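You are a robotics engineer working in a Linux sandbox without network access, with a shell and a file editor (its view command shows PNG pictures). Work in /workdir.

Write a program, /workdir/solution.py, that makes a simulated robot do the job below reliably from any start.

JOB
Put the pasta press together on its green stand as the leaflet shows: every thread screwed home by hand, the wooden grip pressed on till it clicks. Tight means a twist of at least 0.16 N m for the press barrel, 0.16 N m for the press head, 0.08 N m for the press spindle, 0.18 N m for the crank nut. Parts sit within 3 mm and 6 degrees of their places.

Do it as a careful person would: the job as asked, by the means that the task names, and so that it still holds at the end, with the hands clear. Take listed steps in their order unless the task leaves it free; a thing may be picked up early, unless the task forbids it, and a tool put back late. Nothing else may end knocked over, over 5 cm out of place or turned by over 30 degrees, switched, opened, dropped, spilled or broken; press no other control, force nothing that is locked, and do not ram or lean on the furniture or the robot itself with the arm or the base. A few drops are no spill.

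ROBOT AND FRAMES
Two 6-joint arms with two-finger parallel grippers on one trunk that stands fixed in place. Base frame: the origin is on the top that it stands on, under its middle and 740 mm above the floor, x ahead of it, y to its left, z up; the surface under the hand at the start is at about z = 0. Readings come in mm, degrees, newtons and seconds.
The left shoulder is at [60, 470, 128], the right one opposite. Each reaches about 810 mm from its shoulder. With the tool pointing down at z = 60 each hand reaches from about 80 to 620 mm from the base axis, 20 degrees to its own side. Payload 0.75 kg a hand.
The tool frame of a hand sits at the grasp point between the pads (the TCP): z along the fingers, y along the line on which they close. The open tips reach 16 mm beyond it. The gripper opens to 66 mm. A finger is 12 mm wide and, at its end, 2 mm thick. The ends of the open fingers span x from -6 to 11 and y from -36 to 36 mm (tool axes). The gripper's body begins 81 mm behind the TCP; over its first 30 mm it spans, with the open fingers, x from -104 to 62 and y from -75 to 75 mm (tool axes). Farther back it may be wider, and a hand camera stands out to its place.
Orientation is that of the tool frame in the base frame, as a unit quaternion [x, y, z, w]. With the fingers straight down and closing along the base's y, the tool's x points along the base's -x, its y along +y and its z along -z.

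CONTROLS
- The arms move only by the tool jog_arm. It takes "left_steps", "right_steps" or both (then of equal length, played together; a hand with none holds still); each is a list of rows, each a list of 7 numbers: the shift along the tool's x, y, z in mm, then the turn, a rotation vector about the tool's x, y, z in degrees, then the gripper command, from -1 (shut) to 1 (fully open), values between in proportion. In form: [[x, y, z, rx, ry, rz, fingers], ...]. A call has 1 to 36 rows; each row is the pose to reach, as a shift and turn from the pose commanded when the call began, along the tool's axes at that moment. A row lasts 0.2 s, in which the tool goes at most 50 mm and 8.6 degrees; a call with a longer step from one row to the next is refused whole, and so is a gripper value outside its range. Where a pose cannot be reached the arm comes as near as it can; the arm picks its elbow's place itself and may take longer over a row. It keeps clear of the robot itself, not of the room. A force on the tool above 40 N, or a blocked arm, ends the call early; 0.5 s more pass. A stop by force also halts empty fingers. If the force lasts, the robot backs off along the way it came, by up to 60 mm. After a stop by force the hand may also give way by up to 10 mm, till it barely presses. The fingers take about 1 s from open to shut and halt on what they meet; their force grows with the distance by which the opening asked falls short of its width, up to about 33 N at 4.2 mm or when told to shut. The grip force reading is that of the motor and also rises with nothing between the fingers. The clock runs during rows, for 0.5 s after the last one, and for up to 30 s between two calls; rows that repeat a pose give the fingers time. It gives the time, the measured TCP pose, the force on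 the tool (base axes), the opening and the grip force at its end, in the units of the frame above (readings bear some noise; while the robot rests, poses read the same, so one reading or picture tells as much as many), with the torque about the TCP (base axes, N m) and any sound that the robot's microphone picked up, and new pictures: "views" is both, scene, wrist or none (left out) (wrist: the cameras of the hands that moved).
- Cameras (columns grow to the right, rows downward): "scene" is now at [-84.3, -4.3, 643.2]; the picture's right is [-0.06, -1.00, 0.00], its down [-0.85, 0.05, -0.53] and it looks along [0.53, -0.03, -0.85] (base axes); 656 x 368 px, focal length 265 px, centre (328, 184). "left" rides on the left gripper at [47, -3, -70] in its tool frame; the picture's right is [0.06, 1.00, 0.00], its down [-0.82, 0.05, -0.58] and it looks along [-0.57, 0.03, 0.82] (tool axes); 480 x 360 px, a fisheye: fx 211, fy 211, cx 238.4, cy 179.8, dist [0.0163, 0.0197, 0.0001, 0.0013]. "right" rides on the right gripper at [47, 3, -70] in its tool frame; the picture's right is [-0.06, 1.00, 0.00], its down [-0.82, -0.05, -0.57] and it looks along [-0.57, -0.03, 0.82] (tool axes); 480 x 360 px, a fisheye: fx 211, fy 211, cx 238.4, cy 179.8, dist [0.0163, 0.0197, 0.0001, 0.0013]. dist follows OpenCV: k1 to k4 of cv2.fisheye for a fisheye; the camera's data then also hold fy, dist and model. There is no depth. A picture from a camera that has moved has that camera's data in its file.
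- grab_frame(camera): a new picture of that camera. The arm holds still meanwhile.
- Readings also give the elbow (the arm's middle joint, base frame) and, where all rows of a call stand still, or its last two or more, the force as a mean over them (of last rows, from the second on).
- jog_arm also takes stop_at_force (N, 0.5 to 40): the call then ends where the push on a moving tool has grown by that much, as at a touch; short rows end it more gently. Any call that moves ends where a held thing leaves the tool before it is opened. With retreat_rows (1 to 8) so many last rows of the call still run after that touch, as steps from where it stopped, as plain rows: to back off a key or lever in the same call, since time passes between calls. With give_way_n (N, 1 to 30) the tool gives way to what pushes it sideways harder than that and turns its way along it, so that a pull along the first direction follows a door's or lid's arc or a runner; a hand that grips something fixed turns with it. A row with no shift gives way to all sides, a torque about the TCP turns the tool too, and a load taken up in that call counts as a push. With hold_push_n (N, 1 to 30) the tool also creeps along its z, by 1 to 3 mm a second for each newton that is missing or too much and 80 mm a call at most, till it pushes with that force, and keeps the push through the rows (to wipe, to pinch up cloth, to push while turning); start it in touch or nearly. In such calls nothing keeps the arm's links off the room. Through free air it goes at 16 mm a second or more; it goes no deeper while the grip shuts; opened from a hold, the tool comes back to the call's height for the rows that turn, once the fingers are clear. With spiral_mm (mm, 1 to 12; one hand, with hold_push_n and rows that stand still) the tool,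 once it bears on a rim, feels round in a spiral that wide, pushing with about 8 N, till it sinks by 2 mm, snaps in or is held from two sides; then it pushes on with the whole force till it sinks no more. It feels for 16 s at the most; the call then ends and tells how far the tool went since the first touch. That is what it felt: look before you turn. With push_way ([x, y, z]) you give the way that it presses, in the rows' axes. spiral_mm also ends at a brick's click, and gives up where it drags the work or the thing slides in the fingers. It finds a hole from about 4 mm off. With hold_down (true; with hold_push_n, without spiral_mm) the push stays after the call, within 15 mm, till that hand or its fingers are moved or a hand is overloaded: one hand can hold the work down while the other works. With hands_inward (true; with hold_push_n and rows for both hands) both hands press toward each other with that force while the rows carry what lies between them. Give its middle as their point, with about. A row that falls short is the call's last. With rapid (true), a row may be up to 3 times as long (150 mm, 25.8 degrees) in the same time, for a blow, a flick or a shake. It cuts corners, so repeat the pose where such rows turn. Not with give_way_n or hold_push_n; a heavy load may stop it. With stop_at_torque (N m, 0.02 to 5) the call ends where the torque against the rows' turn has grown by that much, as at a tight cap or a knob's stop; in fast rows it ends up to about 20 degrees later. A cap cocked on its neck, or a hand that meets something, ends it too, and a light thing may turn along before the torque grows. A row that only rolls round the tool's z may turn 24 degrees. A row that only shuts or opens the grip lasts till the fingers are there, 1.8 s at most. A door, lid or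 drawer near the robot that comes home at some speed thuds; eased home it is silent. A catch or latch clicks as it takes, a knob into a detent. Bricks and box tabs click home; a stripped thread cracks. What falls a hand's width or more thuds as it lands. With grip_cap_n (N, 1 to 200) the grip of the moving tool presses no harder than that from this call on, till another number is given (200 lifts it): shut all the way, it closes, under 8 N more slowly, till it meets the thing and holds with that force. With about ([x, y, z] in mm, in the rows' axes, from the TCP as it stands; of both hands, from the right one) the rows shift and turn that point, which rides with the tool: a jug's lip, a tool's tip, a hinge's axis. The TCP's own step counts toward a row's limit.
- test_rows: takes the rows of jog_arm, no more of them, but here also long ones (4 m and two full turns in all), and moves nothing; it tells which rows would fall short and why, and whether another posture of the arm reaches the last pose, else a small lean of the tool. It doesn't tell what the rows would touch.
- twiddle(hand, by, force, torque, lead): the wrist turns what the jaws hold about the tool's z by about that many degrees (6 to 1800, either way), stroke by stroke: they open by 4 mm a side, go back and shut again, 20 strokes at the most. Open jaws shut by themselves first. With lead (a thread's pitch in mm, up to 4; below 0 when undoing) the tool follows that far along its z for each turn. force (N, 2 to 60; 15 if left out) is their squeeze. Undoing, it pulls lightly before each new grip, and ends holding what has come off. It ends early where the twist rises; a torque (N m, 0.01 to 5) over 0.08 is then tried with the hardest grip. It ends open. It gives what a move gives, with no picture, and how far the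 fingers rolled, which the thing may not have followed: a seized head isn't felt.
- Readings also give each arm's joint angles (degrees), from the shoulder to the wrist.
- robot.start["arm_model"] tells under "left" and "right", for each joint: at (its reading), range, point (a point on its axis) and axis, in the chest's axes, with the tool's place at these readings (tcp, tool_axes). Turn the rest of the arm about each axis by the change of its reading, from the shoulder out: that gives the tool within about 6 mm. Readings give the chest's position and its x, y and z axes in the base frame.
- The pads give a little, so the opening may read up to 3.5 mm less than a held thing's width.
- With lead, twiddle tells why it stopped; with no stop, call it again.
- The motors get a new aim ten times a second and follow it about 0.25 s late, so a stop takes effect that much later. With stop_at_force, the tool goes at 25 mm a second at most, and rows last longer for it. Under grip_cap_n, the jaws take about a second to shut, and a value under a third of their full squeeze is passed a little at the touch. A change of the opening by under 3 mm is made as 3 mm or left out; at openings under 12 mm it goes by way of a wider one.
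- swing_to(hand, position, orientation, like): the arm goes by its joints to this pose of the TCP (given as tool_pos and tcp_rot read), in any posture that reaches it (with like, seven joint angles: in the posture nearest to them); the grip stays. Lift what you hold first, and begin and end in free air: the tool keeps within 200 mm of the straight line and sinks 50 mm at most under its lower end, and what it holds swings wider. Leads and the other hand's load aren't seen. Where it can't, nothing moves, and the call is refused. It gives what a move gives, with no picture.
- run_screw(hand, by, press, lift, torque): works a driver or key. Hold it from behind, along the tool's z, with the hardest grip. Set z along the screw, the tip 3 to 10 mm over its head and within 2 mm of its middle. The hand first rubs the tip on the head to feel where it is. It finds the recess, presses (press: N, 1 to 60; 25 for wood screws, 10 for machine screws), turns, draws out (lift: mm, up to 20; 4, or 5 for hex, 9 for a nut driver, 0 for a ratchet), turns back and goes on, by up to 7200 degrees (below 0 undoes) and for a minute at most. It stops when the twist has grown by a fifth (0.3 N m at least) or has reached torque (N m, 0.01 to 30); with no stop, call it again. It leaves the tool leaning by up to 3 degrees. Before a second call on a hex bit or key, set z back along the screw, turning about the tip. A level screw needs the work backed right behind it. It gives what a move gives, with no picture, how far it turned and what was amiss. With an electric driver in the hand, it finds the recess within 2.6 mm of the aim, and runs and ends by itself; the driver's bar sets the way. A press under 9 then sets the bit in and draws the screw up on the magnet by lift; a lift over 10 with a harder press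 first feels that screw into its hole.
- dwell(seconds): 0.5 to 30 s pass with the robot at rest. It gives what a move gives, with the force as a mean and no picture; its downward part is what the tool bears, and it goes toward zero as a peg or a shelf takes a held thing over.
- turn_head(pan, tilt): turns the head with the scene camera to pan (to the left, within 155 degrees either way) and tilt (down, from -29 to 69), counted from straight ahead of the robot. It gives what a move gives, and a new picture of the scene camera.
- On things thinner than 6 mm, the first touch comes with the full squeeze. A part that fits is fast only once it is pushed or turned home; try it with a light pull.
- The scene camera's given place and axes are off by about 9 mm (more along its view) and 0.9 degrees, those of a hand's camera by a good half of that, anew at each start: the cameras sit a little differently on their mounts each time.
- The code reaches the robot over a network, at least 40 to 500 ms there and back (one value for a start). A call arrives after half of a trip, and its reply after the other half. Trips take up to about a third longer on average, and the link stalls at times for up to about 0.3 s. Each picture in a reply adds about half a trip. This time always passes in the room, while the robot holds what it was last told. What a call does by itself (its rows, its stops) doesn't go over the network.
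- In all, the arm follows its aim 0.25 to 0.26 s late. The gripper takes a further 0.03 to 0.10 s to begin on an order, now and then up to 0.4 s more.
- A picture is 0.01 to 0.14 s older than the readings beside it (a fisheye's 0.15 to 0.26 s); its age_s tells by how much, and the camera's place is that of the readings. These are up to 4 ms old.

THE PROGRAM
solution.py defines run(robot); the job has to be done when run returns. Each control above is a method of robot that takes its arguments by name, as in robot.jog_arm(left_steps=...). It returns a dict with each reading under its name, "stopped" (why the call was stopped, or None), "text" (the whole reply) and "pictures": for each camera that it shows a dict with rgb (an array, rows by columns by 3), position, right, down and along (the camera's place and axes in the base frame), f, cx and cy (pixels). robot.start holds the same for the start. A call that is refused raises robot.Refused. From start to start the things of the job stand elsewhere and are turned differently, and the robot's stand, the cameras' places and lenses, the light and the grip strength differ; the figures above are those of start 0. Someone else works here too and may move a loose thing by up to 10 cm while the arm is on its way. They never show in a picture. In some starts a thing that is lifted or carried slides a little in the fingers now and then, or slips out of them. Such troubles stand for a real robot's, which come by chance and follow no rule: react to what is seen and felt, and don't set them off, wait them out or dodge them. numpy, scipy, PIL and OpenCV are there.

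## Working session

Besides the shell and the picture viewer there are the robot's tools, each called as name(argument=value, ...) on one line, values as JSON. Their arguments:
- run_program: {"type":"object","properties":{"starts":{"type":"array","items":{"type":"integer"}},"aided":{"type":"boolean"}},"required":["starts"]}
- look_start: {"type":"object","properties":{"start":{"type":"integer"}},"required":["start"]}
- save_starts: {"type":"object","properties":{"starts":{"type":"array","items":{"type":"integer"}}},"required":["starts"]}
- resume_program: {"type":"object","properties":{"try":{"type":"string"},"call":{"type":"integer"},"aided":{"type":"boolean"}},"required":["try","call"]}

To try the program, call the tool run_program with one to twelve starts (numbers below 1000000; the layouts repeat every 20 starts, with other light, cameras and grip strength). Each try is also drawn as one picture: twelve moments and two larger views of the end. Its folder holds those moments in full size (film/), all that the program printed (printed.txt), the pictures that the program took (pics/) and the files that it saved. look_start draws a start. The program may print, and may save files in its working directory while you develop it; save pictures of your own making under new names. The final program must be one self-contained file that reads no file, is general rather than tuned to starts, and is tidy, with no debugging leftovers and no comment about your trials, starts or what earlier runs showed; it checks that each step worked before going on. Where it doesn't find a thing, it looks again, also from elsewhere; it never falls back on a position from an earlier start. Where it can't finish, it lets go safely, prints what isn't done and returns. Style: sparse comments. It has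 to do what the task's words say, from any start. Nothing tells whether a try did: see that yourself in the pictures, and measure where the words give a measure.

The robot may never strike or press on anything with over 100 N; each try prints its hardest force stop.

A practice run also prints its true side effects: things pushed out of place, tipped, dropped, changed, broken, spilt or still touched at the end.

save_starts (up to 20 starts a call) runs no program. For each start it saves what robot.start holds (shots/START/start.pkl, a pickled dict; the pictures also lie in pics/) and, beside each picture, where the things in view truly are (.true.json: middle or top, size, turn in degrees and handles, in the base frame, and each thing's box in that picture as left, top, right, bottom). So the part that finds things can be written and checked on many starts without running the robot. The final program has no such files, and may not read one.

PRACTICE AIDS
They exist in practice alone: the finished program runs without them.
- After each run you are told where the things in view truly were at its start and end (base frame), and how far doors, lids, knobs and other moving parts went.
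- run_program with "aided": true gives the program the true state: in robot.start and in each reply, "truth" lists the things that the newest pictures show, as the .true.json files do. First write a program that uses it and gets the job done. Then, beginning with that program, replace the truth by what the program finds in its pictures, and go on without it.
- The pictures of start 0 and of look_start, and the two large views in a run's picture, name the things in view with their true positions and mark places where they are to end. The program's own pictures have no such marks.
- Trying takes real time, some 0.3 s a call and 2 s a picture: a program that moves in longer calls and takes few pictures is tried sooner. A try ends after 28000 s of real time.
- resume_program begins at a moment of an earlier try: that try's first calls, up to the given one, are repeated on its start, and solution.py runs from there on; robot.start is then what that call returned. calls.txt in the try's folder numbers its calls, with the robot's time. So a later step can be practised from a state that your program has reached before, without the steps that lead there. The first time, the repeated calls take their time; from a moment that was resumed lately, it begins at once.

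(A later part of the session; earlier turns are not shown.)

```bash
cd /workdir/dev; cat m5*.py; cat tracer.py res.py full.py ed.py
```

```text
from m4_motion import *


# ---------------------------------------------------------------- looking round

ALL_ROUND = np.arange(0, 360, 6) * DEG


class Cell:
    """The two arms and what they know of the room."""

    def __init__(self, robot):
        self.robot, self.room = robot, Room()
        self.arms = [Arm(robot, self.room, hand) for hand in SIDE]
        self.views = []
        self.arms[0].other, self.arms[1].other = self.arms[::-1]

    def park(self, arm):
        side = SIDE[arm.hand]
        arm.travel(frame((280, 435 * side, 250), pointing(-9 * DEG * side, 10 * DEG)))
        arm.parked = True

    def use(self, arm):
        """Clears the other arm away, unless it holds something."""
        if not arm.other.parked and not arm.other.held:
            self.park(arm.other)

    def look_at(self, arm, X, distance, elevation, swing=0, past=()):
        """A view with X in the free part of the picture, from about this side and past these bodies, or None."""
        to = X - shoulder(arm.hand)
        for extra, lower in [(e, l) for l in (0, 12, -12, 25) for e in (0, -20, 20, -45, 45, -80, 80)]:
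            azimuth, down = np.arctan2(to[1], to[0]) + (swing + extra) * DEG, min(elevation - lower, 90) * DEG
            R = pointing(azimuth, 77 * DEG - down)
            eye = X - distance * rz(azimuth) @ [np.cos(down), 0, -np.sin(down)]
            T = frame(eye - R @ arm.mount[:3, 3], R)
            q = arm.links.inverse(T)
            if leeway(q) < 0 or any(shape.distance(carry(inv(at), np.linspace(X, eye, 20)[2:])).min() < 3 for shape, at in past):
                continue
            if arm.clearance([q], arm.cloud(OPEN), arm.other.bodies() if arm.other.held else ()) > 30:
                self.use(arm)
                if arm.route(T):
                    arm.travel(T, opening=OPEN, look=True)
                    return arm.view
        return None

    def overview(self, arm, lane):
        self.use(arm)
        for x, lean in ((390, 22), (290, 3), (160, -3)):
            T = frame((x, lane * SIDE[arm.hand], 250), pointing(0, lean * DEG))
            if leeway(arm.links.inverse(T)) > 0:
                arm.travel(T, opening=OPEN, look=True)
                self.views.append(arm.view)

    def find_stand(self):
        for lane in (200, 90, 310):
            first = len(self.views)
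            for arm in self.arms:
                self.overview(arm, lane)
            fits = [fit for fit in map(spot_stand, self.views[first:]) if fit and fit.score > 0.6 and fit.count > 60]
            if fits:
                return fits
        raise Trouble('the green stand is nowhere to be seen')

    def survey(self):
        """Finds the stand, and calibrates both arms on it and on their own fingertips."""
        poses = self.room.poses
        poses['leaflet'] = frame((440, 0, 0))
        fits = self.find_stand()
        tips = [Fit(view, fingertips(view.gap), view.tool, spread(5, 0.7), reach=24, hidden=False) for view in self.views]
        tips = [fit for fit in tips if fit.score > 0.8]
        best = max(fits, key=lambda fit: fit.score * fit.count).pose
        poses['stand'] = frame(best[:3, 3] * [1, 1, 0], rz(wrap(yaw_of(best), np.pi)))
        fits = [fit for fit in fits if np.linalg.norm(between(fit.pose, best)[:2]) < 70]
        for fit in fits:
            fit.pose = fit.pose @ frame(R=rz(np.pi * round((yaw_of(fit.pose) - yaw_of(poses['stand'])) / np.pi)))
        for arm in self.arms[::-1]:
            for distance, elevation, swing in ((300, 65, 0), (240, 75, 70), (200, 45, 45), (230, 35, 0), (200, 50, -45),
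                                               (240, 75, -80), (190, 65, -10)):
                poses['stand'] = self.recalibrate(fits, tips)
                view = self.look_at(arm, poses['stand'][:3, 3] + 35 * UP, distance, elevation, swing)
                if view:
                    self.views.append(view)
                    fit = Fit(view, SHAPES['stand'], poses['stand'], spread(8, 3), reach=12)
                    fit = fit if fit.score > 0.7 else spot_stand(view)
                    if fit and fit.score > 0.7 and abs(between(fit.pose, poses['stand'])[5]) < 0.3:
                        fits.append(fit)
        poses['stand'] = self.recalibrate(fits, tips)
        fits = [Fit(view, SHAPES['stand'], poses['stand'], spread(4, 1)) for view in self.views]
        fits = [fit for fit in fits if fit.score > 0.7 and fit.count > 40]
        if any(sum(fit.view.arm is arm for fit in fits) < 3 for arm in self.arms):
            raise Trouble('the cameras cannot be calibrated on the stand')
        poses['stand'] = self.recalibrate(fits, tips)
        leaflet = spot_leaflet(self.views[:8], self.room.bodies(['leaflet']))
        if leaflet is not None:
            poses['leaflet'] = leaflet
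        self.locate(list(LOOSE), self.views)

    def recalibrate(self, fits, tips):
        stand = calibrate(self.arms, self.room.poses['stand'], fits, tips)
        for view in self.views:
            view.place()
        return stand

    def confirm(self, name, pose, views, slack=1.0):
        """The likeness of a thing at about this pose over the views that show the place, and its fitted pose."""
        shape, others, good, marks = SHAPES[name], self.room.bodies([name]), [], []
        middle = carry(pose, shape.middle)
        if name == 'spindle':
            yaw = np.arctan2(pose[1, 2], pose[0, 2])
            return spot_spindle(views, self.room.cover([name]), self.room.floor, middle[:2], (5 * slack,) * 2,
                                yaw + np.linspace(-5, 5, 7) * slack * DEG, 1.0)
        basis = spread((2 * slack, 2 * slack, 0.8), (0.3, 0.3, 3 * slack), about=middle - pose[:3, 3])
        for view in views:
            far = np.linalg.norm(middle - view.eye)
            if far < 480 and view.inside(view.project(middle)):
                fit = Fit(view, shape, pose, basis, others, reach=12 if far < 100 * slack else 6)
                like, part = likeness(name, fit)
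                if part > 0.4:
                    marks.append((like, (part / far) ** 2))
                    good += [fit] * int(like > 0.45)
        return (np.average([m[0] for m in marks], weights=[m[1] for m in marks]) if marks else None,
                fuse(good) if good else pose)

    def locate(self, names, views):
        """Enters those of the things into the room that the views show in a place not yet taken."""
        poses, others = self.room.poses, self.room.bodies()
        frees = [view.free(others) for view in views]
        for name in sorted(names, key=lambda name: (name == 'spindle', -SHAPES[name].size)):
            if name == 'spindle':
                score, pose = spot_spindle(views, self.room.bodies(), self.room.floor, (280, 0), (330, 520), ALL_ROUND)
                if score > 0.68:
                    poses[name] = pose
                continue
            found = [c for view, free in zip(views, frees) for c in spot(view, name, others, free)]
            tried = []
            for like, fit in sorted(found, key=lambda c: -c[0]):
                ends = carry(fit.pose, [(0, 0, 0), 2 * fit.shape.middle])
                fresh = all(np.abs(ends - earlier).max() > 12 for _, _, earlier in tried)
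                if like > 0.45 and len(tried) < 4 and fresh and self.room.clearance(ends.mean(0)[None], table=False) > 0:
                    score, pose = self.confirm(name, fit.pose, views)
                    tried.append((score or 0, pose, ends))
            score, pose, _ = max(tried, key=lambda t: t[0], default=(0, None, None))
            if score > 0.66:
                poses[name] = pose

    def view_of(self, X, distance, elevation, swing):
        """An unhindered view of a place by the nearer hand or else the other, or None."""
        arms = sorted(self.arms, key=lambda arm: -SIDE[arm.hand] * X[1])
        past = [(shape, T) for shape, T in self.room.bodies() if shape.distance(carry(inv(T), X[None]))[0] > 0]
        return next(filter(None, (self.look_at(arm, X, distance, elevation, swing, past) for arm in arms)), None)

    def examine(self, name, place):
        """Looks closely at a place, and enters a thing into the room if it lies there, in whatever way."""
        room, views = self.room, []
        for elevation, swing in ((85, 0), (55, 50), (55, -50), (45, 0)):
            view = len(views) < 3 and self.view_of(place + 14 * UP, 190, elevation, swing)
            if view and all(np.linalg.norm(view.eye - other.eye) > 30 for other in views):
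                views.append(view)
        if not views:
            return False
        if name == 'spindle':
            like, pose = spot_spindle(views, room.cover(), room.floor, place[:2], (25, 25), ALL_ROUND, 1.5)
        else:
            centres = [ground.mean(0) for ground in blots(views[0], name, views[0].free(room.cover()), place[2] + 14, 0.6)]
            centre = min(centres, key=lambda centre: np.linalg.norm(centre - place), default=place)
            if np.linalg.norm((centre - place)[:2]) < 40:
                place = np.r_[centre[:2], place[2]]
            like, pose = spot_anyhow(views, name, room.bodies(), place)
        if like > 0.62:
            room.poses[name] = pose
        return like > 0.62

    def hints(self, name, view, cover):
        """Places in a view where a thing may be."""
        if name == 'spindle':
            score, pose = spot_spindle([view], cover, self.room.floor, view.eye[:2], (260, 260), ALL_ROUND)
            centres = [carry(pose, SHAPES[name].middle)] * int(score > 0.55)
        else:
            centres = [ground.mean(0) for ground in blots(view, name, cv2.erode(view.free(cover), np.ones((5, 5))), 16, 0.6)]
        return [np.r_[X[:2], self.room.floor(X)] for X in centres]

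    def search(self, name):
        """Looks the table over for a thing, outward from where it was last seen."""
        room, examined = self.room, []
        near = room.last_seen.get(name, room.poses['stand'][:3, 3]) * [1, 1, 0]
        grid = np.array([(x, y, 22.0) for x in range(-30, 621, 50) for y in range(-450, 501, 50)])
        for distance, swing in ((270, 0), (200, 60)):
            todo = np.array([X for X in grid if room.clearance(X[None], table=False) > 5])
            while len(todo):
                index = np.argmin(np.linalg.norm(todo - near, axis=1))
                view, todo = self.view_of(todo[index], distance, 82, swing), np.delete(todo, index, 0)
                if view is None:
                    continue
                self.locate([other for other in LOOSE if other not in room.poses and other != name], [view])
                for place in sorted(self.hints(name, view, room.cover()), key=lambda X: np.linalg.norm(X - near))[:3]:
                    if all(np.linalg.norm(place - other) > 25 for other in examined):
                        examined.append(place)
                        if self.examine(name, place):
                            return
                free = cv2.erode(view.free(room.cover()), np.ones((25, 25)))
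                seen = sample(free, view.project(todo)[:, None])[:, 0, 0] > 0.9 if len(todo) else []
                todo = todo[~(seen & (np.linalg.norm(todo - view.eye, axis=1) < 1.35 * distance))]
            examined.clear()
        raise Trouble(f'the {name} is nowhere to be seen')
"""dev only: wraps the program's methods, writes trace.txt, saves states"""
import sys; sys.path.insert(0,'/workdir/dev')
import pickle, glob, time, traceback, re
import numpy as np
from logger import Log
from devtools import NAME
np.set_printoptions(precision=1, suppress=True, linewidth=200)
LONG={v:k for k,v in NAME.items()}
def install(M,robot,first=0,save=True):
    L=Log(robot,first); f=open('trace.txt','w'); A=M.Assembly; DEG=M.DEG
    def say(*a): print(L.n,f"{L.last.get('t',0):.0f}s",*a,file=f,flush=True)
    L.say=say
    def tr(name):
        t=L.truth.get(LONG[name]); return f"true {t['centre']} y{t['yaw']:.0f} t{t['tilt']}" if t else ''
    def wrap(cls,meth,after=None,before=None):
        old=getattr(cls,meth)
        def new(self,*a,**k):
            if before: before(self,*a,**k)
            try: r=old(self,*a,**k)
            except M.Trouble as e:
                if not getattr(e,'said',0): say('TROUBLE in',meth,':',e); print(f'[{L.n} {meth}: {e}]',end=' '); e.said=1
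                raise
            if after: after(self,r,*a,**k)
            return r
        setattr(cls,meth,new)
    def dump(c,tag):
        if not save: return
        V=c.views; c.views=[]; W=[a.view for a in c.arms]; c.robot=None
        for a in c.arms: a.robot=None; a.view=None
        pickle.dump((c,L.truth,L.n),open(f'state_{tag}.pkl','wb')); c.views=V; c.robot=L
        for a,w in zip(c.arms,W): a.robot=L; a.view=w
    def tag(t): L.tag=t
    def rel(c,name,T): return T[:3,3]-c.axis(name)
    lean=lambda T: round(np.degrees(np.arccos(np.clip(-T[2,2],-1,1))))
    tilt=lambda T: round(np.degrees(np.arccos(np.clip(T[2,2],-1,1))),1)
    wrap(A,'survey',lambda c,r:(say('survey',{k:(v[:2,3]).round().tolist() for k,v in c.room.poses.items()},'missing',[n for n in M.LOOSE if n not in c.room.poses]),dump(c,'survey')))
    wrap(A,'mount',lambda c,r,n:say('DONE',n,tr(n)),lambda c,n:(dump(c,f'{n}_{L.n}'),say('MOUNT',n),tag(n)))
    wrap(A,'search',lambda c,r,n,near:(say('found',n,c.room.poses[n][:3,3],tr(n)),print(f'[{L.n} searched {n}]',end=' ')))
    wrap(A,'pick',lambda c,r,a,n,g:say('picked',n,a.hand,'lean',lean(g),'gap',a.gap,'force',L.last[a.hand+'_grip_force'],'pad',M.carry(a.grasp,M.PAD),'lean now',lean(a.grasp)),lambda c,a,n,g:say('pick',n,a.hand,c.room.poses[n][:3,3],'q',a.links.inverse(c.room.poses[n]@g)/DEG))
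    wrap(A,'refit'); wrap(A,'free_place'); wrap(A,'strokes',lambda c,r,n:say('strokes',n,r[0].hand,np.array(r[1:])/DEG))
    wrap(A,'put_down',lambda c,r,a,o=None:say('put down',M.carry(a.tool,M.PAD)))
    wrap(A,'confirm',lambda c,r,n,p,V,s=1:len(V)==1 and say('  confirm',n,r[0] and round(r[0],2),r[1] is not None and M.between(p,r[1])[:3]))
    def inhand(c,r,a):
        say('  in hand',a.held,f'{r.score:.2f} n{r.count} s{r.surprise:.1f}','pad',M.carry(a.grasp,M.PAD),'lean',lean(a.grasp),'foot',rel(c,a.held,r.pose) if a.held!='grip' or 'crank' in c.built else '','tilt',tilt(r.pose),'F',a.force,tr(a.held))
    wrap(A,'in_hand',inhand)
    wrap(A,'sight_seat',lambda c,r,v,n,o:say('  seat',r))
    def measured(c,r,a,w,n):
        if w:
            f,h=c.dev; say('  side',f'{f.score:.2f} n{f.count} s{f.surprise:.1f}','foot',a.load[:3,3]-r,'tilt',tilt(a.load),'pad',M.carry(a.grasp,M.PAD),'lean',lean(a.grasp))
            import devtools,cv2
            u=lambda v,X:v.project(X).clip([70,80],[410,280])
            ims=[devtools.draw(x.view,[x],3,(*(u(x.view,X)-[70,80]),*(u(x.view,X)+[70,80])),f'{L.n} {n}',flip=True) for x in (h,f) for X in [M.carry(x.pose,x.shape.middle*[0,0,.7])]]
            cv2.imwrite(f'm_{L.n:03d}.png',np.hstack([np.array(i)[:478,:418] for i in ims])[...,::-1])
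    wrap(A,'measure',measured)
    wrap(M.Arm,'lower',lambda a,r,T,p:say('  lowered',L.n-a.n0,M.carry(T,p)-M.carry(a.tool,p)),lambda a,*x:setattr(a,'n0',L.n))
    wrap(A,'sunk',lambda c,r,a,w,n:(say(' sunk',r,'head',round(M.heading(a.tool)/DEG),'aim z',(a.target@M.inv(a.grasp))[2,3].round(1)),r or print(f'[{n} hung]',end=' ')))
    wrap(A,'insert',lambda c,r,a,n:say('inserted',n,rel(c,n,a.load),'q',a.joints/DEG))
    wrap(A,'sight_part',lambda c,r,v,n,h:say('  sight',n,f'{r.score:.2f} n{r.count}',rel(c,n,r.pose),'tilt',tilt(r.pose),tr(n)))
    wrap(A,'inspect'); wrap(A,'inspect_piston'); wrap(A,'screw',None,lambda c,n:dump(c,f'{n}_screw_{L.n}'))
    wrap(A,'find_square',lambda c,r:say('square',round(c.square/DEG,1),tr('spindle')))
    wrap(A,'press',lambda c,r,*a:say('pressed'),lambda c,n,*a:dump(c,f'{n}_press_{L.n}')); wrap(A,'press_crank'); wrap(A,'press_grip')
    wrap(M.Arm,'travel')
    def settled(a,r,T,p,across=1.0,height=2.0):
        m=M.carry(T,p)-M.carry(a.tool,p); n=L.n-a.n0
        if n>3 or np.linalg.norm(m[:2])>across or abs(m[2])>height: say('  settle',n,m,across,height)
    wrap(M.Arm,'settle',settled,lambda a,*x,**k:setattr(a,'n0',L.n))
    def played(a,r,path,opening=None,hold=0,look=False,**o):
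        s=[l for l in a.text.split('\n') if not l.startswith(('t:','left_','right_','chest','head pan','left joints','right joints')) and l.strip() and not l.startswith(('stops so far','hardest press'))]
        if 'stop_at_torque' in o: say('  stroke',round(M.heading(a.tool)/DEG),'pad',M.carry(a.tool,M.PAD),'Tz',a.torque[2],'F',a.force,'gap',a.gap,' '.join(s)[:60])
        elif s: say('  text',' '.join(s)[:200])
        if hold==2: say('  push tip',M.carry(a.tool,M.TIP),'F',a.force)
    wrap(M.Arm,'play',played)
    return L
def restore(L,run,tag):
    c,truth,n=pickle.load(open(sorted(glob.glob(f'/workdir/runs/{run}/state_{tag}*.pkl'))[0],'rb'))
    L.truth={**truth,**L.truth}; L.n=n; c.robot=L
    for a in c.arms:
        a.robot=L
        if not hasattr(a,'parked'): a.parked=c.busy is not a
    c.arms[0].other,c.arms[1].other=c.arms[::-1]
    if not hasattr(c.room,'last_seen'): c.room.last_seen={}
    if not hasattr(c.room,'heard'): c.room.heard=''
    return c
import sys; sys.path.insert(0, '/workdir/dev')
import m7_assembly as M, tracer as T
def go(robot,run,tag,names,tries=3):
    L=T.install(M,robot); c=T.restore(L,run,tag)
    try:
        for n in names: c.persist(c.mount,n,tries)
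        print('ok')
    except M.Trouble as e: print('stopped',e)
    c.withdraw()
import sys; sys.path.insert(0, '/workdir/dev')
import m7_assembly as M, tracer as T

def run(robot):
    M.run(T.install(M, robot))
def sub(f,a,b,n=1):
    f='/workdir/dev/'+f; s=open(f).read(); assert s.count(a)>=1,(f,a); open(f,'w').write(s.replace(a,b) if n==0 else s.replace(a,b,n))
def cut(f,a,b,new):
    f='/workdir/dev/'+f; s=open(f).read(); i=s.index(a); j=s.index(b,i) if b else len(s); open(f,'w').write(s[:i]+new+s[j:])
```

```bash
cd /workdir/dev; cat m6*.py
```

```text
from m5_survey import *


# ---------------------------------------------------------------- picking up and putting down

PAD = np.array([2.0, 0.0, 10.0])

# Each part's width between the pads, and how far up its axis they take it when it stands and when it lies.
HOLDS = {
    'die': (40.6, 14, None),
    'barrel': (44, 78, 50),
    'piston': (36.8, 57, 42),
    'head': (56.5, 13, None),
    'spindle': (24.2, 50, 50),
    'crank': (17.5, 9.5, None),
    'nut': (24, 10.5, None),
    'grip': (23.2, 38, 38),
}


def hand_at(point, azimuth, lean, roll=0.0):
    """The tool's pose with the pads at a point."""
    R = pointing(azimuth, lean) @ rz(roll)
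    return frame(point - R @ PAD, R)


def heading(T):
    """The azimuth that a tool's fingers lean toward."""
    return np.arctan2(-T[0, 1], T[1, 1])


def upright(T):
    return T[2, 2] > 0.7


def tidy(name, T):
    """A resting part's pose with its free turn fixed: x along the base's, or straight down if it lies."""
    if name == 'crank':
        return frame(T[:3, 3], rz(yaw_of(T)))
    if upright(T):
        return frame(T[:3, 3])
    tilt = next(tilt for tilt, _ in LOOSE[name][1] if tilt)
    return frame(T[:3, 3], rz(np.arctan2(T[1, 2], T[0, 2])) @ ry(tilt * DEG))


def opening_for(name, spare=18):
    return min(OPEN, HOLDS[name][0] + spare)


def grasps(name, pose, shifting=False):
    """(cost, lean, tool in the part's frame) of the grasps that can seat a part, or that can at least shift it."""
    _, high, along = HOLDS[name]
    if name == 'crank':
        holds = [(0, (25, 0, high), azimuth) for azimuth in ((0, 180) if shifting else (0,))]
        leans, best = range(0, 36, 5), 20
    elif upright(pose):
        holds = [(0, (0, 0, high), azimuth) for azimuth in range(0, 360, 15)]
        leans, best = range(0, 41, 10) if shifting else range(15, 41, 5), 20
    else:
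        holds = [(0, (3, 0, along), 0)] + [(1.5, (0, 0, along), azimuth) for azimuth in (-15, 15) if shifting]
        leans, best = (range(40, 141, 10), 85) if shifting else (range(45, 76, 5), 55)
    return [(cost + ((lean - best) / 25) ** 2, lean, hand_at(np.array(point), azimuth * DEG, lean * DEG, roll * DEG))
            for lean in leans for cost, point, azimuth in holds for roll in ((0, 180) if shifting else (0,))]


def strain(arm, poses):
    """How near its joints' limits an arm comes in these poses; infinite beyond them."""
    path = np.array([arm.links.inverse(T) for T in poses])
    slack = np.minimum(path - JOINT_LOW, JOINT_HIGH - path).min(0)
    if slack.min() < 0:
        return np.inf
    return (np.clip(1 - slack / (20 * DEG), 0, 1) ** 2).sum() + 0.3 * (path[:, 3] ** 2).max() + 0.03 * (path[:, 5] ** 2).max()


class Handler(Cell):
    def __init__(self, robot):
        super().__init__(robot)
        self.built, self.rest = [], None

    def crowding(self, arm, poses, opening, skip):
        """How near a hand comes to other things in these poses; infinite if too near."""
        body = arm.clearance([arm.links.inverse(T) for T in poses], GRIPPER.cloud)
        tips = self.room.clearance(np.vstack([carry(T, fingers(round(opening)).cloud) for T in poses]), skip, table=False)
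        return np.inf if body < 8 or tips < 3 else max(0, 1 - body / 30) + max(0, 1 - tips / 12)

    def cheapest(self, options, opening, skip=()):
        """The best of (cost, arm, the hand's poses, result), as (cost, arm, result), or None."""
        options = [(cost + strain(arm, poses), arm, poses, result) for cost, arm, poses, result in options if cost < np.inf]
        best = None
        for cost, arm, poses, result in sorted(options, key=lambda option: option[0]):
            if cost >= (best[0] if best else np.inf):
                break
            cost += self.crowding(arm, poses, opening, skip)
            if cost < (best[0] if best else np.inf):
                best = (cost, arm, result)
        return best

    def best_grasp(self, name, pose, onward=None):
        """The best hand and grasp for a part; onward(arm, lean, grasp) is the cost of what follows."""
        options = [(cost + (onward(arm, lean, grasp) if onward else 0), arm,
                    [shifted(pose @ grasp, up * UP) for up in (0, 30, 60)], grasp)
                   for arm in self.arms for cost, lean, grasp in grasps(name, pose, onward is None)]
        return self.cheapest(options, opening_for(name), [name])

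    def refit(self, arm, name, slack):
        """Checks a part's place in the arm's last view, and looks for it there if it has gone."""
        poses = self.room.poses
        like, pose = self.confirm(name, poses[name], [arm.view], slack)
        if like is not None and like > 0.55:
            poses[name] = tidy(name, pose)
            return
        self.room.forget(name)
        self.locate([name], [arm.view])
        raise Trouble(f'the {name} is not where it was')

    def glance(self, arm, name):
        """Notes other things that have turned up in the arm's last view."""
        self.locate([other for other in LOOSE if other not in (name, 'spindle', *self.built)], [arm.view])

    def in_hand(self, arm):
        """Measures how the held part sits in the fingers, in the arm's last view."""
        name, tool = arm.held, arm.view.tool
        pad, axes, others, fits = carry(tool, PAD), tool[:3, :3], self.room.bodies([name]), []
        for pivot, slip in [(0, 0)] + [(p, s) for s in (0, 6, -6) for p in (10, -10, 22, -22, 0, 36, -36)]:
            guess = tool @ frame(PAD, ry(pivot * DEG)) @ frame(-PAD) @ inv(arm.grasp)
            guess = shifted(guess, -slip * guess[:3, 2])
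            basis = spread(np.array([1.5, 0.5, 1.5]), np.array([0.7, 3.0, 0.7]), axes, about=pad - guess[:3, 3])
            fits.append(Fit(arm.view, SHAPES[name], guess, basis, others, reach=12))
            if fits[0].score > 0.75 and fits[0].surprise < 3:
                break
        fit = max(fits, key=lambda fit: fit.score)
        if fit.score < 0.55:
            raise Trouble(f'the {name} cannot be made out in the fingers')
        arm.grasp = inv(fit.pose) @ tool
        return fit

    def pick(self, arm, name, grasp):
        poses = self.room.poses
        self.use(arm)
        arm.travel(shifted(poses[name] @ grasp, 60 * UP), opening=opening_for(name), look=True)
        self.refit(arm, name, 2)
        self.glance(arm, name)
        if self.crowding(arm, [shifted(poses[name] @ grasp, up * UP) for up in (0, 30)], arm.opening, [name]) == np.inf:
            raise Trouble(f'something is in the way of the {name}')
        arm.line(shifted(poses[name] @ grasp, 18 * UP), 9, look=True)
        self.refit(arm, name, 1)
        T = poses[name] @ grasp
        arm.settle(shifted(T, 16 * UP), PAD, 1.5, 4)
        arm.line(shifted(T, UP), 4)
        arm.settle(T, PAD, 1.0, 1.5)
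        arm.grip(0)
        part = poses[name]
        self.room.forget(name)
        if abs(arm.gap - HOLDS[name][0]) > 3.5:
            raise Trouble(f'the fingers missed the {name}')
        held = inv(arm.tool) @ part
        held[1, 3] -= carry(held, carry(grasp, PAD))[1]
        arm.held, arm.grasp = name, inv(held)
        arm.follow(slide(T, shifted(T, 15 * UP), 4) + slide(shifted(T, 15 * UP), shifted(T, 50 * UP), 9), look=True)
        self.in_hand(arm)

    def free_place(self, arm, name, rest, onward):
        """A clear place on the table for the held part, from which its next grasp is a good one."""
        here, middle, best = arm.load[:2, 3], SHAPES[name].middle, (np.inf, None)
        height = next(height for tilt, height in LOOSE[name][1] if (tilt == 0) == upright(rest))
        spots = sorted(((x, y) for x in range(130, 451, 40) for y in range(-280, 361, 40)),
                       key=lambda spot: np.linalg.norm(spot - here) + 2 * np.hypot(spot[0] - 230, spot[1]))
        for spot in spots:
            if (np.linalg.norm(spot - self.room.poses['stand'][:2, 3]) < 135
                    or self.room.clearance(np.array([[*spot, 10.0]]), table=False) < 35):
                continue
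            for yaw in np.arange(0, 360, 30) * DEG:
                R = rz(yaw) @ rest[:3, :3]
                pose = frame((*(spot - (R @ middle)[:2]), height), R)
                way = [shifted(pose @ arm.grasp, up * UP) for up in (0, 50)]
                cost = strain(arm, way)
                if cost > min(best[0], 1.5) or self.room.clearance(carry(pose, SHAPES[name].cloud), table=False) < 22:
                    continue
                cost += self.crowding(arm, way, opening_for(name), [name])
                then = cost < best[0] and self.best_grasp(name, tidy(name, pose), onward)
                if then and cost + then[0] < best[0]:
                    best = (cost + then[0], pose)
            if best[0] < 1.5:
                break
        if best[1] is None:
            raise Trouble(f'there is no free place for the {name}')
        return best[1]

    def put_down(self, arm, onward=None):
        """Sets the held part on the table, resting the way it did."""
        name = arm.held
        for _ in range(3):
            pose = self.free_place(arm, name, self.rest, onward)
            arm.travel(shifted(pose @ arm.grasp, 50 * UP), look=True)
            with suppress(Trouble):
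                self.in_hand(arm)
            self.glance(arm, name)
            if self.room.clearance(carry(pose, SHAPES[name].cloud), table=False) > 15:
                break
        T = pose @ arm.grasp
        arm.line(shifted(T, 8 * UP), 8)
        arm.settle(shifted(T, 7 * UP), PAD, 3, 2)
        arm.line(shifted(T, -1.5 * UP), 2.5)
        self.room.poses[name] = tidy(name, frame((*arm.load[:2, 3], pose[2, 3]), arm.load[:3, :3]))
        self.let_go(arm, name, shifted(T, 55 * UP))

    def let_go(self, arm, name, away):
        arm.held = None
        arm.grip(opening_for(name, 14))
        arm.line(away, 8, look=True)

    def resting(self, name):
        """A part's pose on the table, after a search if it is not known."""
        poses = self.room.poses
        if name not in poses:
            self.search(name, self.room.last_seen.get(name, poses['stand'][:3, 3]))
        self.rest = poses[name] = tidy(name, poses[name])
        return self.rest

    def shift(self, name, onward=None):
        """Moves a part to a better place on the table."""
        plan = self.best_grasp(name, self.resting(name))
        if plan is None:
            raise Trouble(f'no hand can take the {name} where it lies')
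        self.pick(plan[1], name, plan[2])
        self.put_down(plan[1], onward)

    def fetch(self, name, onward):
        """Takes a part in a grasp that suits what follows, by way of the table if need be. Returns the arm."""
        for worst in (1.7, 3.0, np.inf):
            plan = self.best_grasp(name, self.resting(name), onward)
            if plan and plan[0] < worst:
                self.pick(plan[1], name, plan[2])
                return plan[1]
            self.shift(name, onward)
        raise Trouble(f'the {name} cannot be taken the right way')
```

```bash
cd /workdir/dev; cat m7*.py
```

```text
from m6_handling import *


# ---------------------------------------------------------------- putting the press together

# In the leaflet's order. Heights of each part's foot: where it meets its seat, where the hand lets go of it,
# where it then rests, and at home; and the parts that show where the seat is.
Seat = namedtuple('Seat', 'rim low rests home marks')
SEATS = {
    'die': Seat(95.0, 90.0, 89.0, 89.0, ['stand']),
    'barrel': Seat(95.5, 91.5, 91.5, 83.3, ['stand', 'die']),
    'piston': Seat(187.0, 143.0, 105.0, 105.0, ['barrel']),
    'head': Seat(188.3, 185.7, 185.7, 176.7, ['barrel']),
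    'spindle': Seat(210.3, 206.0, 206.0, 170.0, ['head']),
    'crank': Seat(240.3, 235.0, 234.0, 229.0, ['head', 'spindle']),
    'nut': Seat(254.3, 248.5, 248.4, 241.0, ['head', 'spindle']),
    'grip': Seat(263.0, 250.0, 242.3, 241.2, ['crank']),
}

# Turns from where a thread takes to where it is home, and the twist that counts as tight.
THREADS = {'barrel': (2.5, 0.16), 'head': (3.0, 0.16), 'spindle': (4.5, 0.08), 'nut': (6.0, 0.18)}

# Offsets tried when a part does not find its seat: along the fingers' heading, and across it.
PECKS = [(0, 0), (0, 0), (1.5, 0), (-1.5, 0), (0, 1.3), (0, -1.3), (3, 0), (-3, 0)]
TIP = np.array([8.8, 0.0, 15.9])


class Assembly(Handler):
    def axis(self, name):
        """The point on the table under a part's seat."""
        if name == 'grip':
            return carry(self.room.poses['crank'], (CRANK_THROW, 0, 0)) * [1, 1, 0]
        return self.room.poses['stand'][:3, 3]

    def bearing(self, arm, name):
        to = self.axis(name) - arm.links.base
        return np.arctan2(to[1], to[0])

    def berth(self, arm, name, grasp):
        """The best way to hold a part over its seat in this grasp, as (cost, arm, the part's yaw), or None."""
        seat = SEATS[name]
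        if name == 'crank':
            yaws = self.square + np.arange(4) * np.pi / 2
        else:
            yaws = self.bearing(arm, name) - heading(grasp) + np.arange(-45, 46, 15) * DEG
        options = [(0, arm, [frame(self.axis(name) + z * UP, rz(yaw)) @ grasp for z in (seat.low, seat.rim + 30)], yaw)
                   for yaw in yaws]
        return self.cheapest(options, opening_for(name, 14), [name, *self.built, 'stand'])

    def seating_cost(self, name):
        known = {}

        def cost(arm, lean, grasp):
            if (arm, lean) not in known:
                known[arm, lean] = self.berth(arm, name, grasp)
            return known[arm, lean][0] if known[arm, lean] else np.inf
        return cost

    def sight_seat(self, view, name, others):
        """How far a view shows a part's seat from where it is believed to be."""
        poses, pull, weight = self.room.poses, np.zeros(3), np.eye(3) * 0.1
        for mark in SEATS[name].marks:
            fit = Fit(view, SHAPES[mark], poses[mark], spread((1.2, 1.2, 0.6), (0, 0, 0.7 * (mark == 'crank'))),
                      others + self.room.bodies([mark, name]))
            if fit.score > 0.6:
                point = carry(inv(poses[mark]), self.axis(name))
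                trust = np.linalg.inv(fit.covariance[:3, :3] + 0.1 * np.eye(3))
                pull, weight = pull + trust @ (carry(fit.pose, point) - self.axis(name)), weight + trust
        return np.linalg.solve(weight, pull)

    def watch(self, arm, name):
        """Brings the other hand to where its camera sees a part's seat from the side. Returns it, or None."""
        swing = np.clip(wrap(heading(arm.tool) + np.pi / 2 - self.bearing(arm.other, name), np.pi) / DEG, -45, 45)
        return self.look_at(arm.other, self.axis(name) + SEATS[name].rim * UP, 160, 22, swing) and arm.other

    def measure(self, arm, watcher, name):
        """Measures the held part against its seat, whose place in the arm's last view it returns."""
        held = self.in_hand(arm)
        own = self.sight_seat(arm.view, name, [(held.shape, held.pose)]) * [1, 1, 0]
        if watcher:
            watcher.look()
            hand = arm.bodies(load=False)
            gauge = self.sight_seat(watcher.view, name, hand + [(held.shape, held.pose)]) - own
            guess = shifted(held.pose, gauge)
            basis = spread(np.array([2.5, 0.4, 2.0]), np.array([0.4, 3.0, 0.4]), rz(heading(arm.tool)),
                           about=carry(arm.tool, PAD) - held.pose[:3, 3])
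            fit = Fit(watcher.view, held.shape, guess, basis, hand + self.room.bodies([name]), reach=12)
            self.dev = fit, held
            if fit.score > 0.6:
                arm.grasp = inv(shifted(fit.pose, -gauge)) @ arm.tool
        return self.axis(name) + own

    def sunk(self, arm, watcher, name):
        """Whether the held part's foot has gone into its seat."""
        seat, place = SEATS[name], self.measure(arm, watcher, name)
        foot = arm.load[:3, 3] - place
        return foot[2] < seat.rim - min(0.6 * (seat.rim - seat.low), 3.2) and np.linalg.norm(foot[:2]) < 3

    def scrub(self, arm, name, T):
        """Bears lightly on the seat's rim and feels round for the way in."""
        path = slide(arm.target, T, 1e9) * 30
        for i, pose in enumerate(path):
            radius = 2.4 * min((i + 1) / 24, (29 - i) / 5)
            twist = 6 * DEG * np.sin(0.45 * i) * radius / 2.4 * (name == 'crank')
            path[i] = (arm.links.inverse(spun(pose, self.axis(name), twist))
                       + arm.steer(arm.foot, radius * np.array([np.cos(0.8 * i), np.sin(0.8 * i)])))
        arm.play(path, look=True)

    def insert(self, arm, name):
        """Lowers the held part into its seat."""
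        seat, berth = SEATS[name], self.berth(arm, name, arm.grasp)
        if berth is None:
            raise Trouble(f'the {name} has turned in the fingers')

        def hand(z):
            return frame(place + z * UP, rz(berth[2])) @ arm.grasp

        place = self.axis(name)
        arm.travel(hand(seat.rim + 24), look=True)
        watcher = self.watch(arm, name)
        for ahead, aside in PECKS:
            place = self.measure(arm, watcher, name)
            if strain(arm, [hand(seat.rim)]) == np.inf:
                raise Trouble(f'the {name} has turned in the fingers')
            arm.line(hand(seat.rim + 14), 5)
            arm.settle(hand(seat.rim + 13), arm.foot, 2.0, 3.5)
            arm.look()
            place = self.measure(arm, watcher, name) + rz(heading(arm.tool)) @ [ahead, aside, 0]
            arm.settle(hand(arm.load[2, 3]), arm.foot, 1.5, 3.5)
            arm.lower(hand(seat.rim + 1.5), arm.foot)
            bottom = max(seat.low - 2, seat.rim - 6)
            arm.line(shifted(arm.target, (bottom - arm.load[2, 3]) * UP), 1.5, look=True)
            if not self.sunk(arm, watcher, name):
                self.scrub(arm, name, shifted(arm.target, -UP))
                if not self.sunk(arm, watcher, name):
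                    arm.line(shifted(arm.target, 30 * UP), 4, look=True)
                    continue
            if seat.low < bottom:
                arm.line(shifted(arm.target, (seat.low - bottom) * UP), 3)
            return
        raise Trouble(f'the {name} does not go into its seat')

    def sight_part(self, view, name, heights):
        """The best fit of a part at its seat, from guesses at these heights."""
        others, fits = self.room.bodies([name]), []
        for z in heights:
            guess = frame(self.axis(name) + z * UP, self.room.poses[name][:3, :3])
            tilt = (0.3, 5, 1) if name == 'crank' else 0.5
            fits.append(Fit(view, SHAPES[name], guess, spread((0.6, 0.6, 2), tilt, guess[:3, :3]), others))
        return max(fits, key=lambda fit: fit.score)

    def inspect(self, arm, name, heights):
        """Measures how a part sits at its seat, from elsewhere if the last view does not show it."""
        for swing in (None, 30, -30):
            middle = self.axis(name) + (heights[0] + SHAPES[name].middle[2]) * UP
            view = arm.view if swing is None else self.look_at(arm, middle, 170, 35, swing)
            fit = view and self.sight_part(view, name, heights)
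            if fit and fit.score > 0.65:
                self.room.poses[name] = frame(self.axis(name) + fit.pose[2, 3] * UP, self.room.poses[name][:3, :3])
                return fit.pose
        self.room.forget(name)
        raise Trouble(f'the {name} is not on the press')

    def inspect_piston(self, arm):
        """Looks for the piston's blue top down in the barrel."""
        mouth = self.axis('piston') + SEATS['piston'].rim * UP
        for swing in (None, 30, -30):
            view = arm.view if swing is None else self.look_at(arm, mouth, 150, 70, swing)
            if view:
                inner, rim = (view.project(circle(*mouth[:2], radius, mouth[2], 4)[0]) for radius in (5, 21.5))
                red, _, blue = sample(view.rgb, inner).mean(0)
                if blue > 1.15 * red and share(view, 'blue', rim) < 0.15:
                    return
        self.room.forget('piston')
        raise Trouble('the piston is not down in the barrel')

    def place(self, name):
        """Fetches a part and leaves it in its seat."""
        seat, poses = SEATS[name], self.room.poses
        arm = self.fetch(name, self.seating_cost(name))
        self.room.heard = ''
        self.insert(arm, name)
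        poses[name] = frame(self.axis(name) + seat.rests * UP, rz(yaw_of(arm.load)))
        self.let_go(arm, name, backed(arm.tool, 32))
        if name == 'piston':
            self.inspect_piston(arm)
        else:
            self.inspect(arm, name, (seat.rests, seat.rim))
        self.built.append(name)

    def strokes(self, name):
        """The best hand for screwing a part, with its lean and the ends of its stroke."""
        seat, options = SEATS[name], []
        for arm in self.arms:
            for lean, half, off in product((20, 25, 30, 35), (60, 45), (0, 15, -15)):
                first, last = self.bearing(arm, name) + np.array([off + half, off - half]) * DEG
                poses = [hand_at(self.axis(name) + (z + HOLDS[name][1]) * UP, azimuth, lean * DEG)
                         for z in (seat.rests + 5, seat.home) for azimuth in np.linspace(first, last, 5)]
                options.append((((lean - 20) / 20) ** 2 + (60 - half) / 20, arm, poses, (lean * DEG, first, last)))
        best = self.cheapest(options, opening_for(name, 12), [*self.built, 'stand'])
        if best is None:
            raise Trouble(f'no hand can turn the {name}')
        return best[1], *best[2]

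    def screw(self, name):
        """Screws a part home stroke by stroke, until it resists twice running with more than the twist asked."""
        seat, (turns, twist), poses = SEATS[name], THREADS[name], self.room.poses
        arm, lean, first, last = self.strokes(name)
        axis, lead, wide = self.axis(name), (seat.rests - seat.home) / turns, opening_for(name, 12)
        top = poses[name][2, 3] if poses[name][2, 3] < seat.rests - 2 else seat.rests

        def hand(azimuth, turned):
            return hand_at(axis + (max(top - lead * turned, seat.home) + HOLDS[name][1]) * UP, azimuth, lean)

        def stroke(turned, angle, limit):
            arm.settle(hand(first, turned), PAD, 1.2, 2.0)
            arm.grip(0)
            if abs(arm.gap - HOLDS[name][0]) > 3.5:
                raise Trouble(f'the fingers missed the {name}')
            start = heading(arm.tool)
            arm.follow([hand(first - a, turned + a / (2 * np.pi)) for a in np.linspace(0, angle, int(angle / (7 * DEG)) + 2)[1:]],
                       hold=1, stop_at_torque=limit)
            resisted, turned = bool(arm.stopped), turned + wrap(start - heading(arm.tool)) / (2 * np.pi)
            arm.grip(wide)
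            return resisted, turned

        self.use(arm)
        middle = (first + last) / 2
        arm.travel(backed(hand(middle, 0), 40), opening=wide)
        arm.line(hand(middle, 0), 6)
        turned, stops = 0.0, 0
        while stops < 2 and turned < turns + 1:
            self.swing(arm, hand, first, turned)
            resisted, turned = stroke(turned, first - last, twist + 0.03)
            stops = stops + 1 if resisted else 0
        self.swing(arm, hand, first, turned)
        stroke(turned, 30 * DEG, 2.5 * twist)
        arm.line(backed(arm.target, 32), 8, look=True)
        if abs(self.inspect(arm, name, (seat.home, seat.rests))[2, 3] - seat.home) > 2.2:
            raise Trouble(f'the {name} is not screwed home')

    def swing(self, arm, hand, azimuth, turned):
        now = heading(arm.target)
        arm.follow([hand(now + wrap(azimuth - now) * t, turned)
                    for t in np.linspace(0, 1, int(abs(wrap(azimuth - now)) / (7.5 * DEG)) + 2)])

    def press(self, name, point, azimuths, opening, force, done):
        """Presses down on a point with the fingertips, harder and harder, until done(height, force) or up to a force."""
        options = []
        for arm, lean in product(self.arms, range(10, 56, 5)):
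            for azimuth in azimuths(arm):
                R = pointing(azimuth, lean * DEG)
                T = frame(point - R @ TIP, R)
                options.append(((lean / 30) ** 2, arm, [shifted(T, up * UP) for up in (-5, 30)], T))
        best = self.cheapest(options, opening, [*self.built, 'stand'])
        if best is None:
            raise Trouble(f'no hand can press the {name}')
        _, arm, T = best
        self.use(arm)
        arm.travel(shifted(T, 30 * UP), opening=opening)
        arm.line(shifted(T, 7 * UP), 5)
        arm.settle(shifted(T, 6 * UP), TIP, 0.8, 2.5)
        for depth in range(4, 84, 4):
            arm.line(shifted(T, -depth * UP), 2, hold=2)
            if arm.stopped or arm.force[2] > force or done(carry(arm.tool, TIP)[2], arm.force[2]):
                break
        arm.line(shifted(T, 35 * UP), 6, look=True)
        return arm

    def find_square(self):
        spindle, sightings = self.room.poses['spindle'], []
        for arm in sorted(self.arms, key=lambda arm: arm.parked):
            for swing in (-45, -15, 15, 45):
                view = len(sightings) < 4 and self.look_at(arm, spindle[:3, 3] + 65 * UP, 125, 40, swing)
                fit = view and Fit(view, SHAPES['spindle'], spindle, spread(1, 0.1), self.room.bodies(['spindle']))
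                if fit and fit.score > 0.6:
                    sightings.append((view, fit.pose[:3, 3]))
        if len(sightings) < 2:
            raise Trouble("the spindle's square cannot be made out")
        self.square = square_yaw(sightings)

    def press_crank(self):
        seat, crank = SEATS['crank'], self.room.poses['crank']
        yaw = yaw_of(crank)
        arm = self.press('crank', carry(crank, (-5, 0, 13)), lambda arm: (yaw, yaw + np.pi), 15, 24,
                         lambda height, force: height < seat.home + 13.5 and force > 8)
        if self.inspect(arm, 'crank', (seat.home, seat.rests))[2, 3] > seat.home + 3:
            raise Trouble('the crank is not down on its square')

    def press_grip(self):
        def clicked(*_):
            return 'snap' in self.room.heard or 'click' in self.room.heard

        seat, top = SEATS['grip'], carry(self.room.poses['grip'], (0, 0, 52))
        arm = self.press('grip', top, lambda arm: self.bearing(arm, 'grip') + np.array([0, 20, -20]) * DEG, 0, 35, clicked)
        if self.inspect(arm, 'grip', (seat.home, seat.low))[2, 3] > seat.home + 3 or not clicked():
            raise Trouble('the grip has not clicked home')

    def mount(self, name):
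        if name == 'crank' and name not in self.built:
            self.find_square()
        if name not in self.built:
            self.place(name)
        if name in THREADS:
            self.screw(name)
        elif name == 'crank':
            self.press_crank()
        elif name == 'grip':
            self.press_grip()
        self.room.poses[name][2, 3] = SEATS[name].home

    def recover(self, name):
        """Empties the hands and draws them back."""
        for arm in sorted(self.arms, key=lambda arm: bool(arm.held)):
            for _ in range(3):
                with suppress(Trouble):
                    if arm.held:
                        arm.line(shifted(arm.tool, 30 * UP), 6)
                        self.use(arm)
                        self.put_down(arm)
                    elif not arm.parked:
                        arm.grip(max(arm.opening, opening_for(name, 14)))
                        arm.line(backed(arm.tool, 30), 6)
                    break
        if name not in self.room.poses:
            self.built = [other for other in self.built if other != name]
            self.robot.dwell(seconds=4)

    def make_room(self, name):
        """Moves a part away that would be hard to get at beside the finished press."""
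        poses = self.room.poses
        if name in poses:
            poses['column'] = poses['stand']
            later = self.best_grasp(name, tidy(name, poses[name]))
            del poses['column']
            if later is None or later[0] > 1.7:
                self.shift(name)

    def persist(self, action, name, tries):
        for attempt in range(tries):
            try:
                return action(name)
            except Trouble:
                self.recover(name)
                if attempt == tries - 1:
                    raise

    def withdraw(self):
        for arm in self.arms:
            with suppress(Trouble, self.robot.Refused):
                if not arm.held:
                    self.park(arm)


def run(robot):
    press, todo = Assembly(robot), list(SEATS)
    try:
        press.survey()
        for name in todo[2:]:
            press.persist(press.make_room, name, 4)
        while todo:
            press.persist(press.mount, todo[0], 7)
            todo.pop(0)
        print('The pasta press is put together.')
    except (Trouble, robot.Refused) as trouble:
        print(f"Stopped: {trouble}. Not done: {', '.join(todo)}.")
    press.withdraw()
```

```bash
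cd /workdir; grep -h "in hand" runs/038_*/trace.txt runs/037_*/trace.txt | awk '{print $5, $6}' | sort -k1,1 -k2,2n | awk '{a[$1]=a[$1]" "$2} END{for(k in a){n=split(a[k],b," "); print k, n, b[1],b[2],b[3],b[4],b[5],b[int(n/2)]}}'; cat dev/t11.py; cat dev/logger.py; sed -n 1,60p dev/devtools.py
```

```text
spindle 18 0.75 0.76 0.77 0.78 0.79 0.84
barrel 30 0.79 0.80 0.81 0.82 0.82 0.87
nut 18 0.90 0.91 0.93 0.94 0.96 0.98
die 24 0.88 0.90 0.91 0.91 0.92 0.95
piston 23 0.92 0.93 0.93 0.96 0.97 0.98
crank 30 0.87 0.90 0.90 0.90 0.91 0.93
head 20 0.60 0.64 0.67 0.75 0.77 0.78
grip 22 0.78 0.80 0.81 0.81 0.82 0.89
"""planner check on the 20 layouts from truth"""
import sys; sys.path.insert(0,'/workdir/dev')
from m7_assembly import *
from devtools import NAME,true_pose
import pickle,json,glob,time
np.set_printoptions(precision=1,suppress=True)
class R: pass
def world(n):
    r=R(); r.start=pickle.load(open(f'/workdir/shots/{n}/start.pkl','rb')); c=Assembly(r); P=c.room.poses
    for f in glob.glob(f'/workdir/shots/{n}/pics/*.true.json'):
        J=json.load(open(f)); J=J if isinstance(J,list) else [v for v in J.values() if isinstance(v,list)][0]
        for t in J: P[NAME[t['name']]]=true_pose(t)
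    if 'holder' not in P: return None
    P['stand']=frame((P['holder'][:3,3]+[-70,150,0])*[1,1,0]); return c
if __name__=='__main__':
  rng=np.random.default_rng(int(sys.argv[1]))
  for n in range(20):
    c=world(n)
    if not c: continue
    P=c.room.poses; c.square=rng.uniform(0,1.57); s=''; t0=time.time()
    for name,seat in SEATS.items():
        if name not in P: s+=f' {name}:?'; P[name]=frame((700,700,0)); arm=None
        else:
            rest=P[name]=tidy(name,P[name]); on=c.seating_cost(name); d=c.best_grasp(name,rest,on); s+=' '+name[:2]+':'
            if not d:
                p=c.best_grasp(name,rest)
                if not p: s+='STUCK'
                else:
                    arm=p[1]; arm.grasp=p[2]; arm.held=name; arm.read_joints=arm.links.inverse(rest@p[2]); P.pop(name)
                    try: pose=c.free_place(arm,name,rest,on); P[name]=tidy(name,pose); d=c.best_grasp(name,P[name],on); s+=arm.hand[0].upper()+'>'
                    except Trouble: s+='NOPLACE'
                    arm.held=None
            if d: s+=f'{d[1].hand[0]}{np.degrees(np.arccos(-d[2][2,2])):.0f}({d[0]:.1f})'
        yaw=c.berth(d[1],name,d[2])[2] if name=='crank' and d else 0
        P[name]=frame(c.axis(name)+seat.rests*UP,rz(yaw)); c.built.append(name)
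        if name in THREADS:
            try: a,lean,f,l=c.strokes(name); s+=f'/{a.hand[0]}{lean/DEG:.0f},{(f-l)/DEG:.0f}'
            except Trouble: s+='/NOSTROKE'
        P[name][2,3]=seat.home
    print(n,P['stand'][:2,3].round(),s,round(time.time()-t0))
import pickle, zlib
class Log:
    def __init__(self, robot, first=0):
        self._r = robot; self.start = robot.start; self.Refused = robot.Refused
        self._f = open('log.pkl', 'wb'); self.n = first; self.tag = ''; self.extra = None; self.truth = {}; self.last = robot.start
        self._put('start', {}, robot.start)
    def _put(self, name, kw, r):
        for t in r.get('truth') or []: self.truth[t['name']] = t
        pickle.dump((name, dict(kw, extra=self.extra, n=self.n), r, self.tag), self._f); self._f.flush()
    def __getattr__(self, name):
        if name.startswith('_'): raise AttributeError(name)
        def call(**kw):
            try:
                r = getattr(self._r, name)(**kw)
            except self._r.Refused as e:
                self._put(name, kw, {'refused': str(e)}); raise
            self.n += 1
            if 't' in r: self.last = r
            self._put(name, kw, r)
            return r
        return call
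def load(d):
    import glob
    if isinstance(d, int): d = sorted(glob.glob(f'/workdir/runs/{d:03d}_*'))[0]
    out = []
    with open(d + '/log.pkl', 'rb') as f:
        while True:
            try: out.append(pickle.load(f))
            except (EOFError, pickle.UnpicklingError): return out
import sys; sys.path.insert(0,'/workdir/dev')
from m3_vision import *
from logger import load
from sheet import sheet, label
import pickle, time
np.set_printoptions(precision=2,suppress=True,linewidth=170)
def tool_of(r,h): return frame(r[h+'_tool_pos'],Rotation.from_quat(r[h+'_tcp_rot']).as_matrix())
def cam_of(p): return frame(p['position'],Rotation.from_matrix(np.array([p['right'],p['down'],p['along']]).T).as_matrix())
class FakeArm:
    def __init__(s,start,h):
        s.hand=h; s.held=None; s.errors=np.zeros(15); s.links=Linkage(h); s.mount=inv(tool_of(start,h))@cam_of(start['pictures'][h])
    def correct(s,e): s.errors=e; s.links=Linkage(s.hand,e[12:])
def views_of(run):
    L=load(run); A={h:FakeArm(L[0][2],h) for h in SIDE}; V=[]; truth={}
    for i,(n,kw,r,tag) in enumerate(L):
        if 't' in r: st=r
        for t in r.get('truth') or []: truth[t['name']]=t
        for h,p in (r.get('pictures') or {}).items():
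            if h in SIDE and i:
                a=A[h]; a.read_joints=Linkage(h).inverse(tool_of(st,h)); a.gap=st[h+'_finger_gap']; v=View(a,p); v.i=i; v.tag=tag; v.truth=dict(truth); V.append(v)
    return A,V
COL=[(255,0,255),(0,255,255),(0,255,0),(255,255,0),(255,0,0),(0,0,255)]
def draw(view,bodies,s=2,crop=None,text='',flip=False,gamma=1):
    rgb=view.rgb if gamma==1 else (255*(view.rgb/255)**gamma).astype(np.uint8)
    im=cv2.resize(rgb,None,fx=s,fy=s,interpolation=cv2.INTER_CUBIC)
    for k,b in enumerate(bodies):
        uv=view.contour(b.shape,b.pose,b.hiding[view])[2] if isinstance(b,Fit) else view.contour(b[0],b[1],b[2] if len(b)>2 else [(view.fingers,view.tool)])[2]
        for p in uv: cv2.circle(im,tuple(np.round(((p+.5)*s-.5)*16).astype(int)),12,COL[k%6],-1,cv2.LINE_AA,4)
    if crop: im=im[int(crop[1]*s):int(crop[3]*s),int(crop[0]*s):int(crop[2]*s)]
    return label(im[::-1,::-1] if flip else im,text)
NAME={'spaghetti die':'die','blue piston':'piston','press crank':'crank','press barrel':'barrel','press head':'head','crank nut':'nut','wooden crank grip':'grip','spindle holder':'holder','press spindle':'spindle','pasta press leaflet':'leaflet'}
MID=dict(die=(0,0,8),piston=(0,0,31),crank=(36.5,0,17),barrel=(0,0,52.5),head=(0,0,17),nut=(0,0,7),grip=(0,0,26),holder=(0,0,16),spindle=(0,0,42))
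def true_pose(t):
    k=NAME[t['name']]
    if k=='leaflet':
        R=rz(np.radians(t['yaw']+90)); return frame(np.array(t['centre'])*[1,1,0]-R@[88,0,0],R)
    R=rz(np.radians(t['yaw']))@ry(np.radians(t['tilt'] if k!='grip' else -t['tilt']))
    return frame(np.array(t['centre'])-R@MID[k],R)
```

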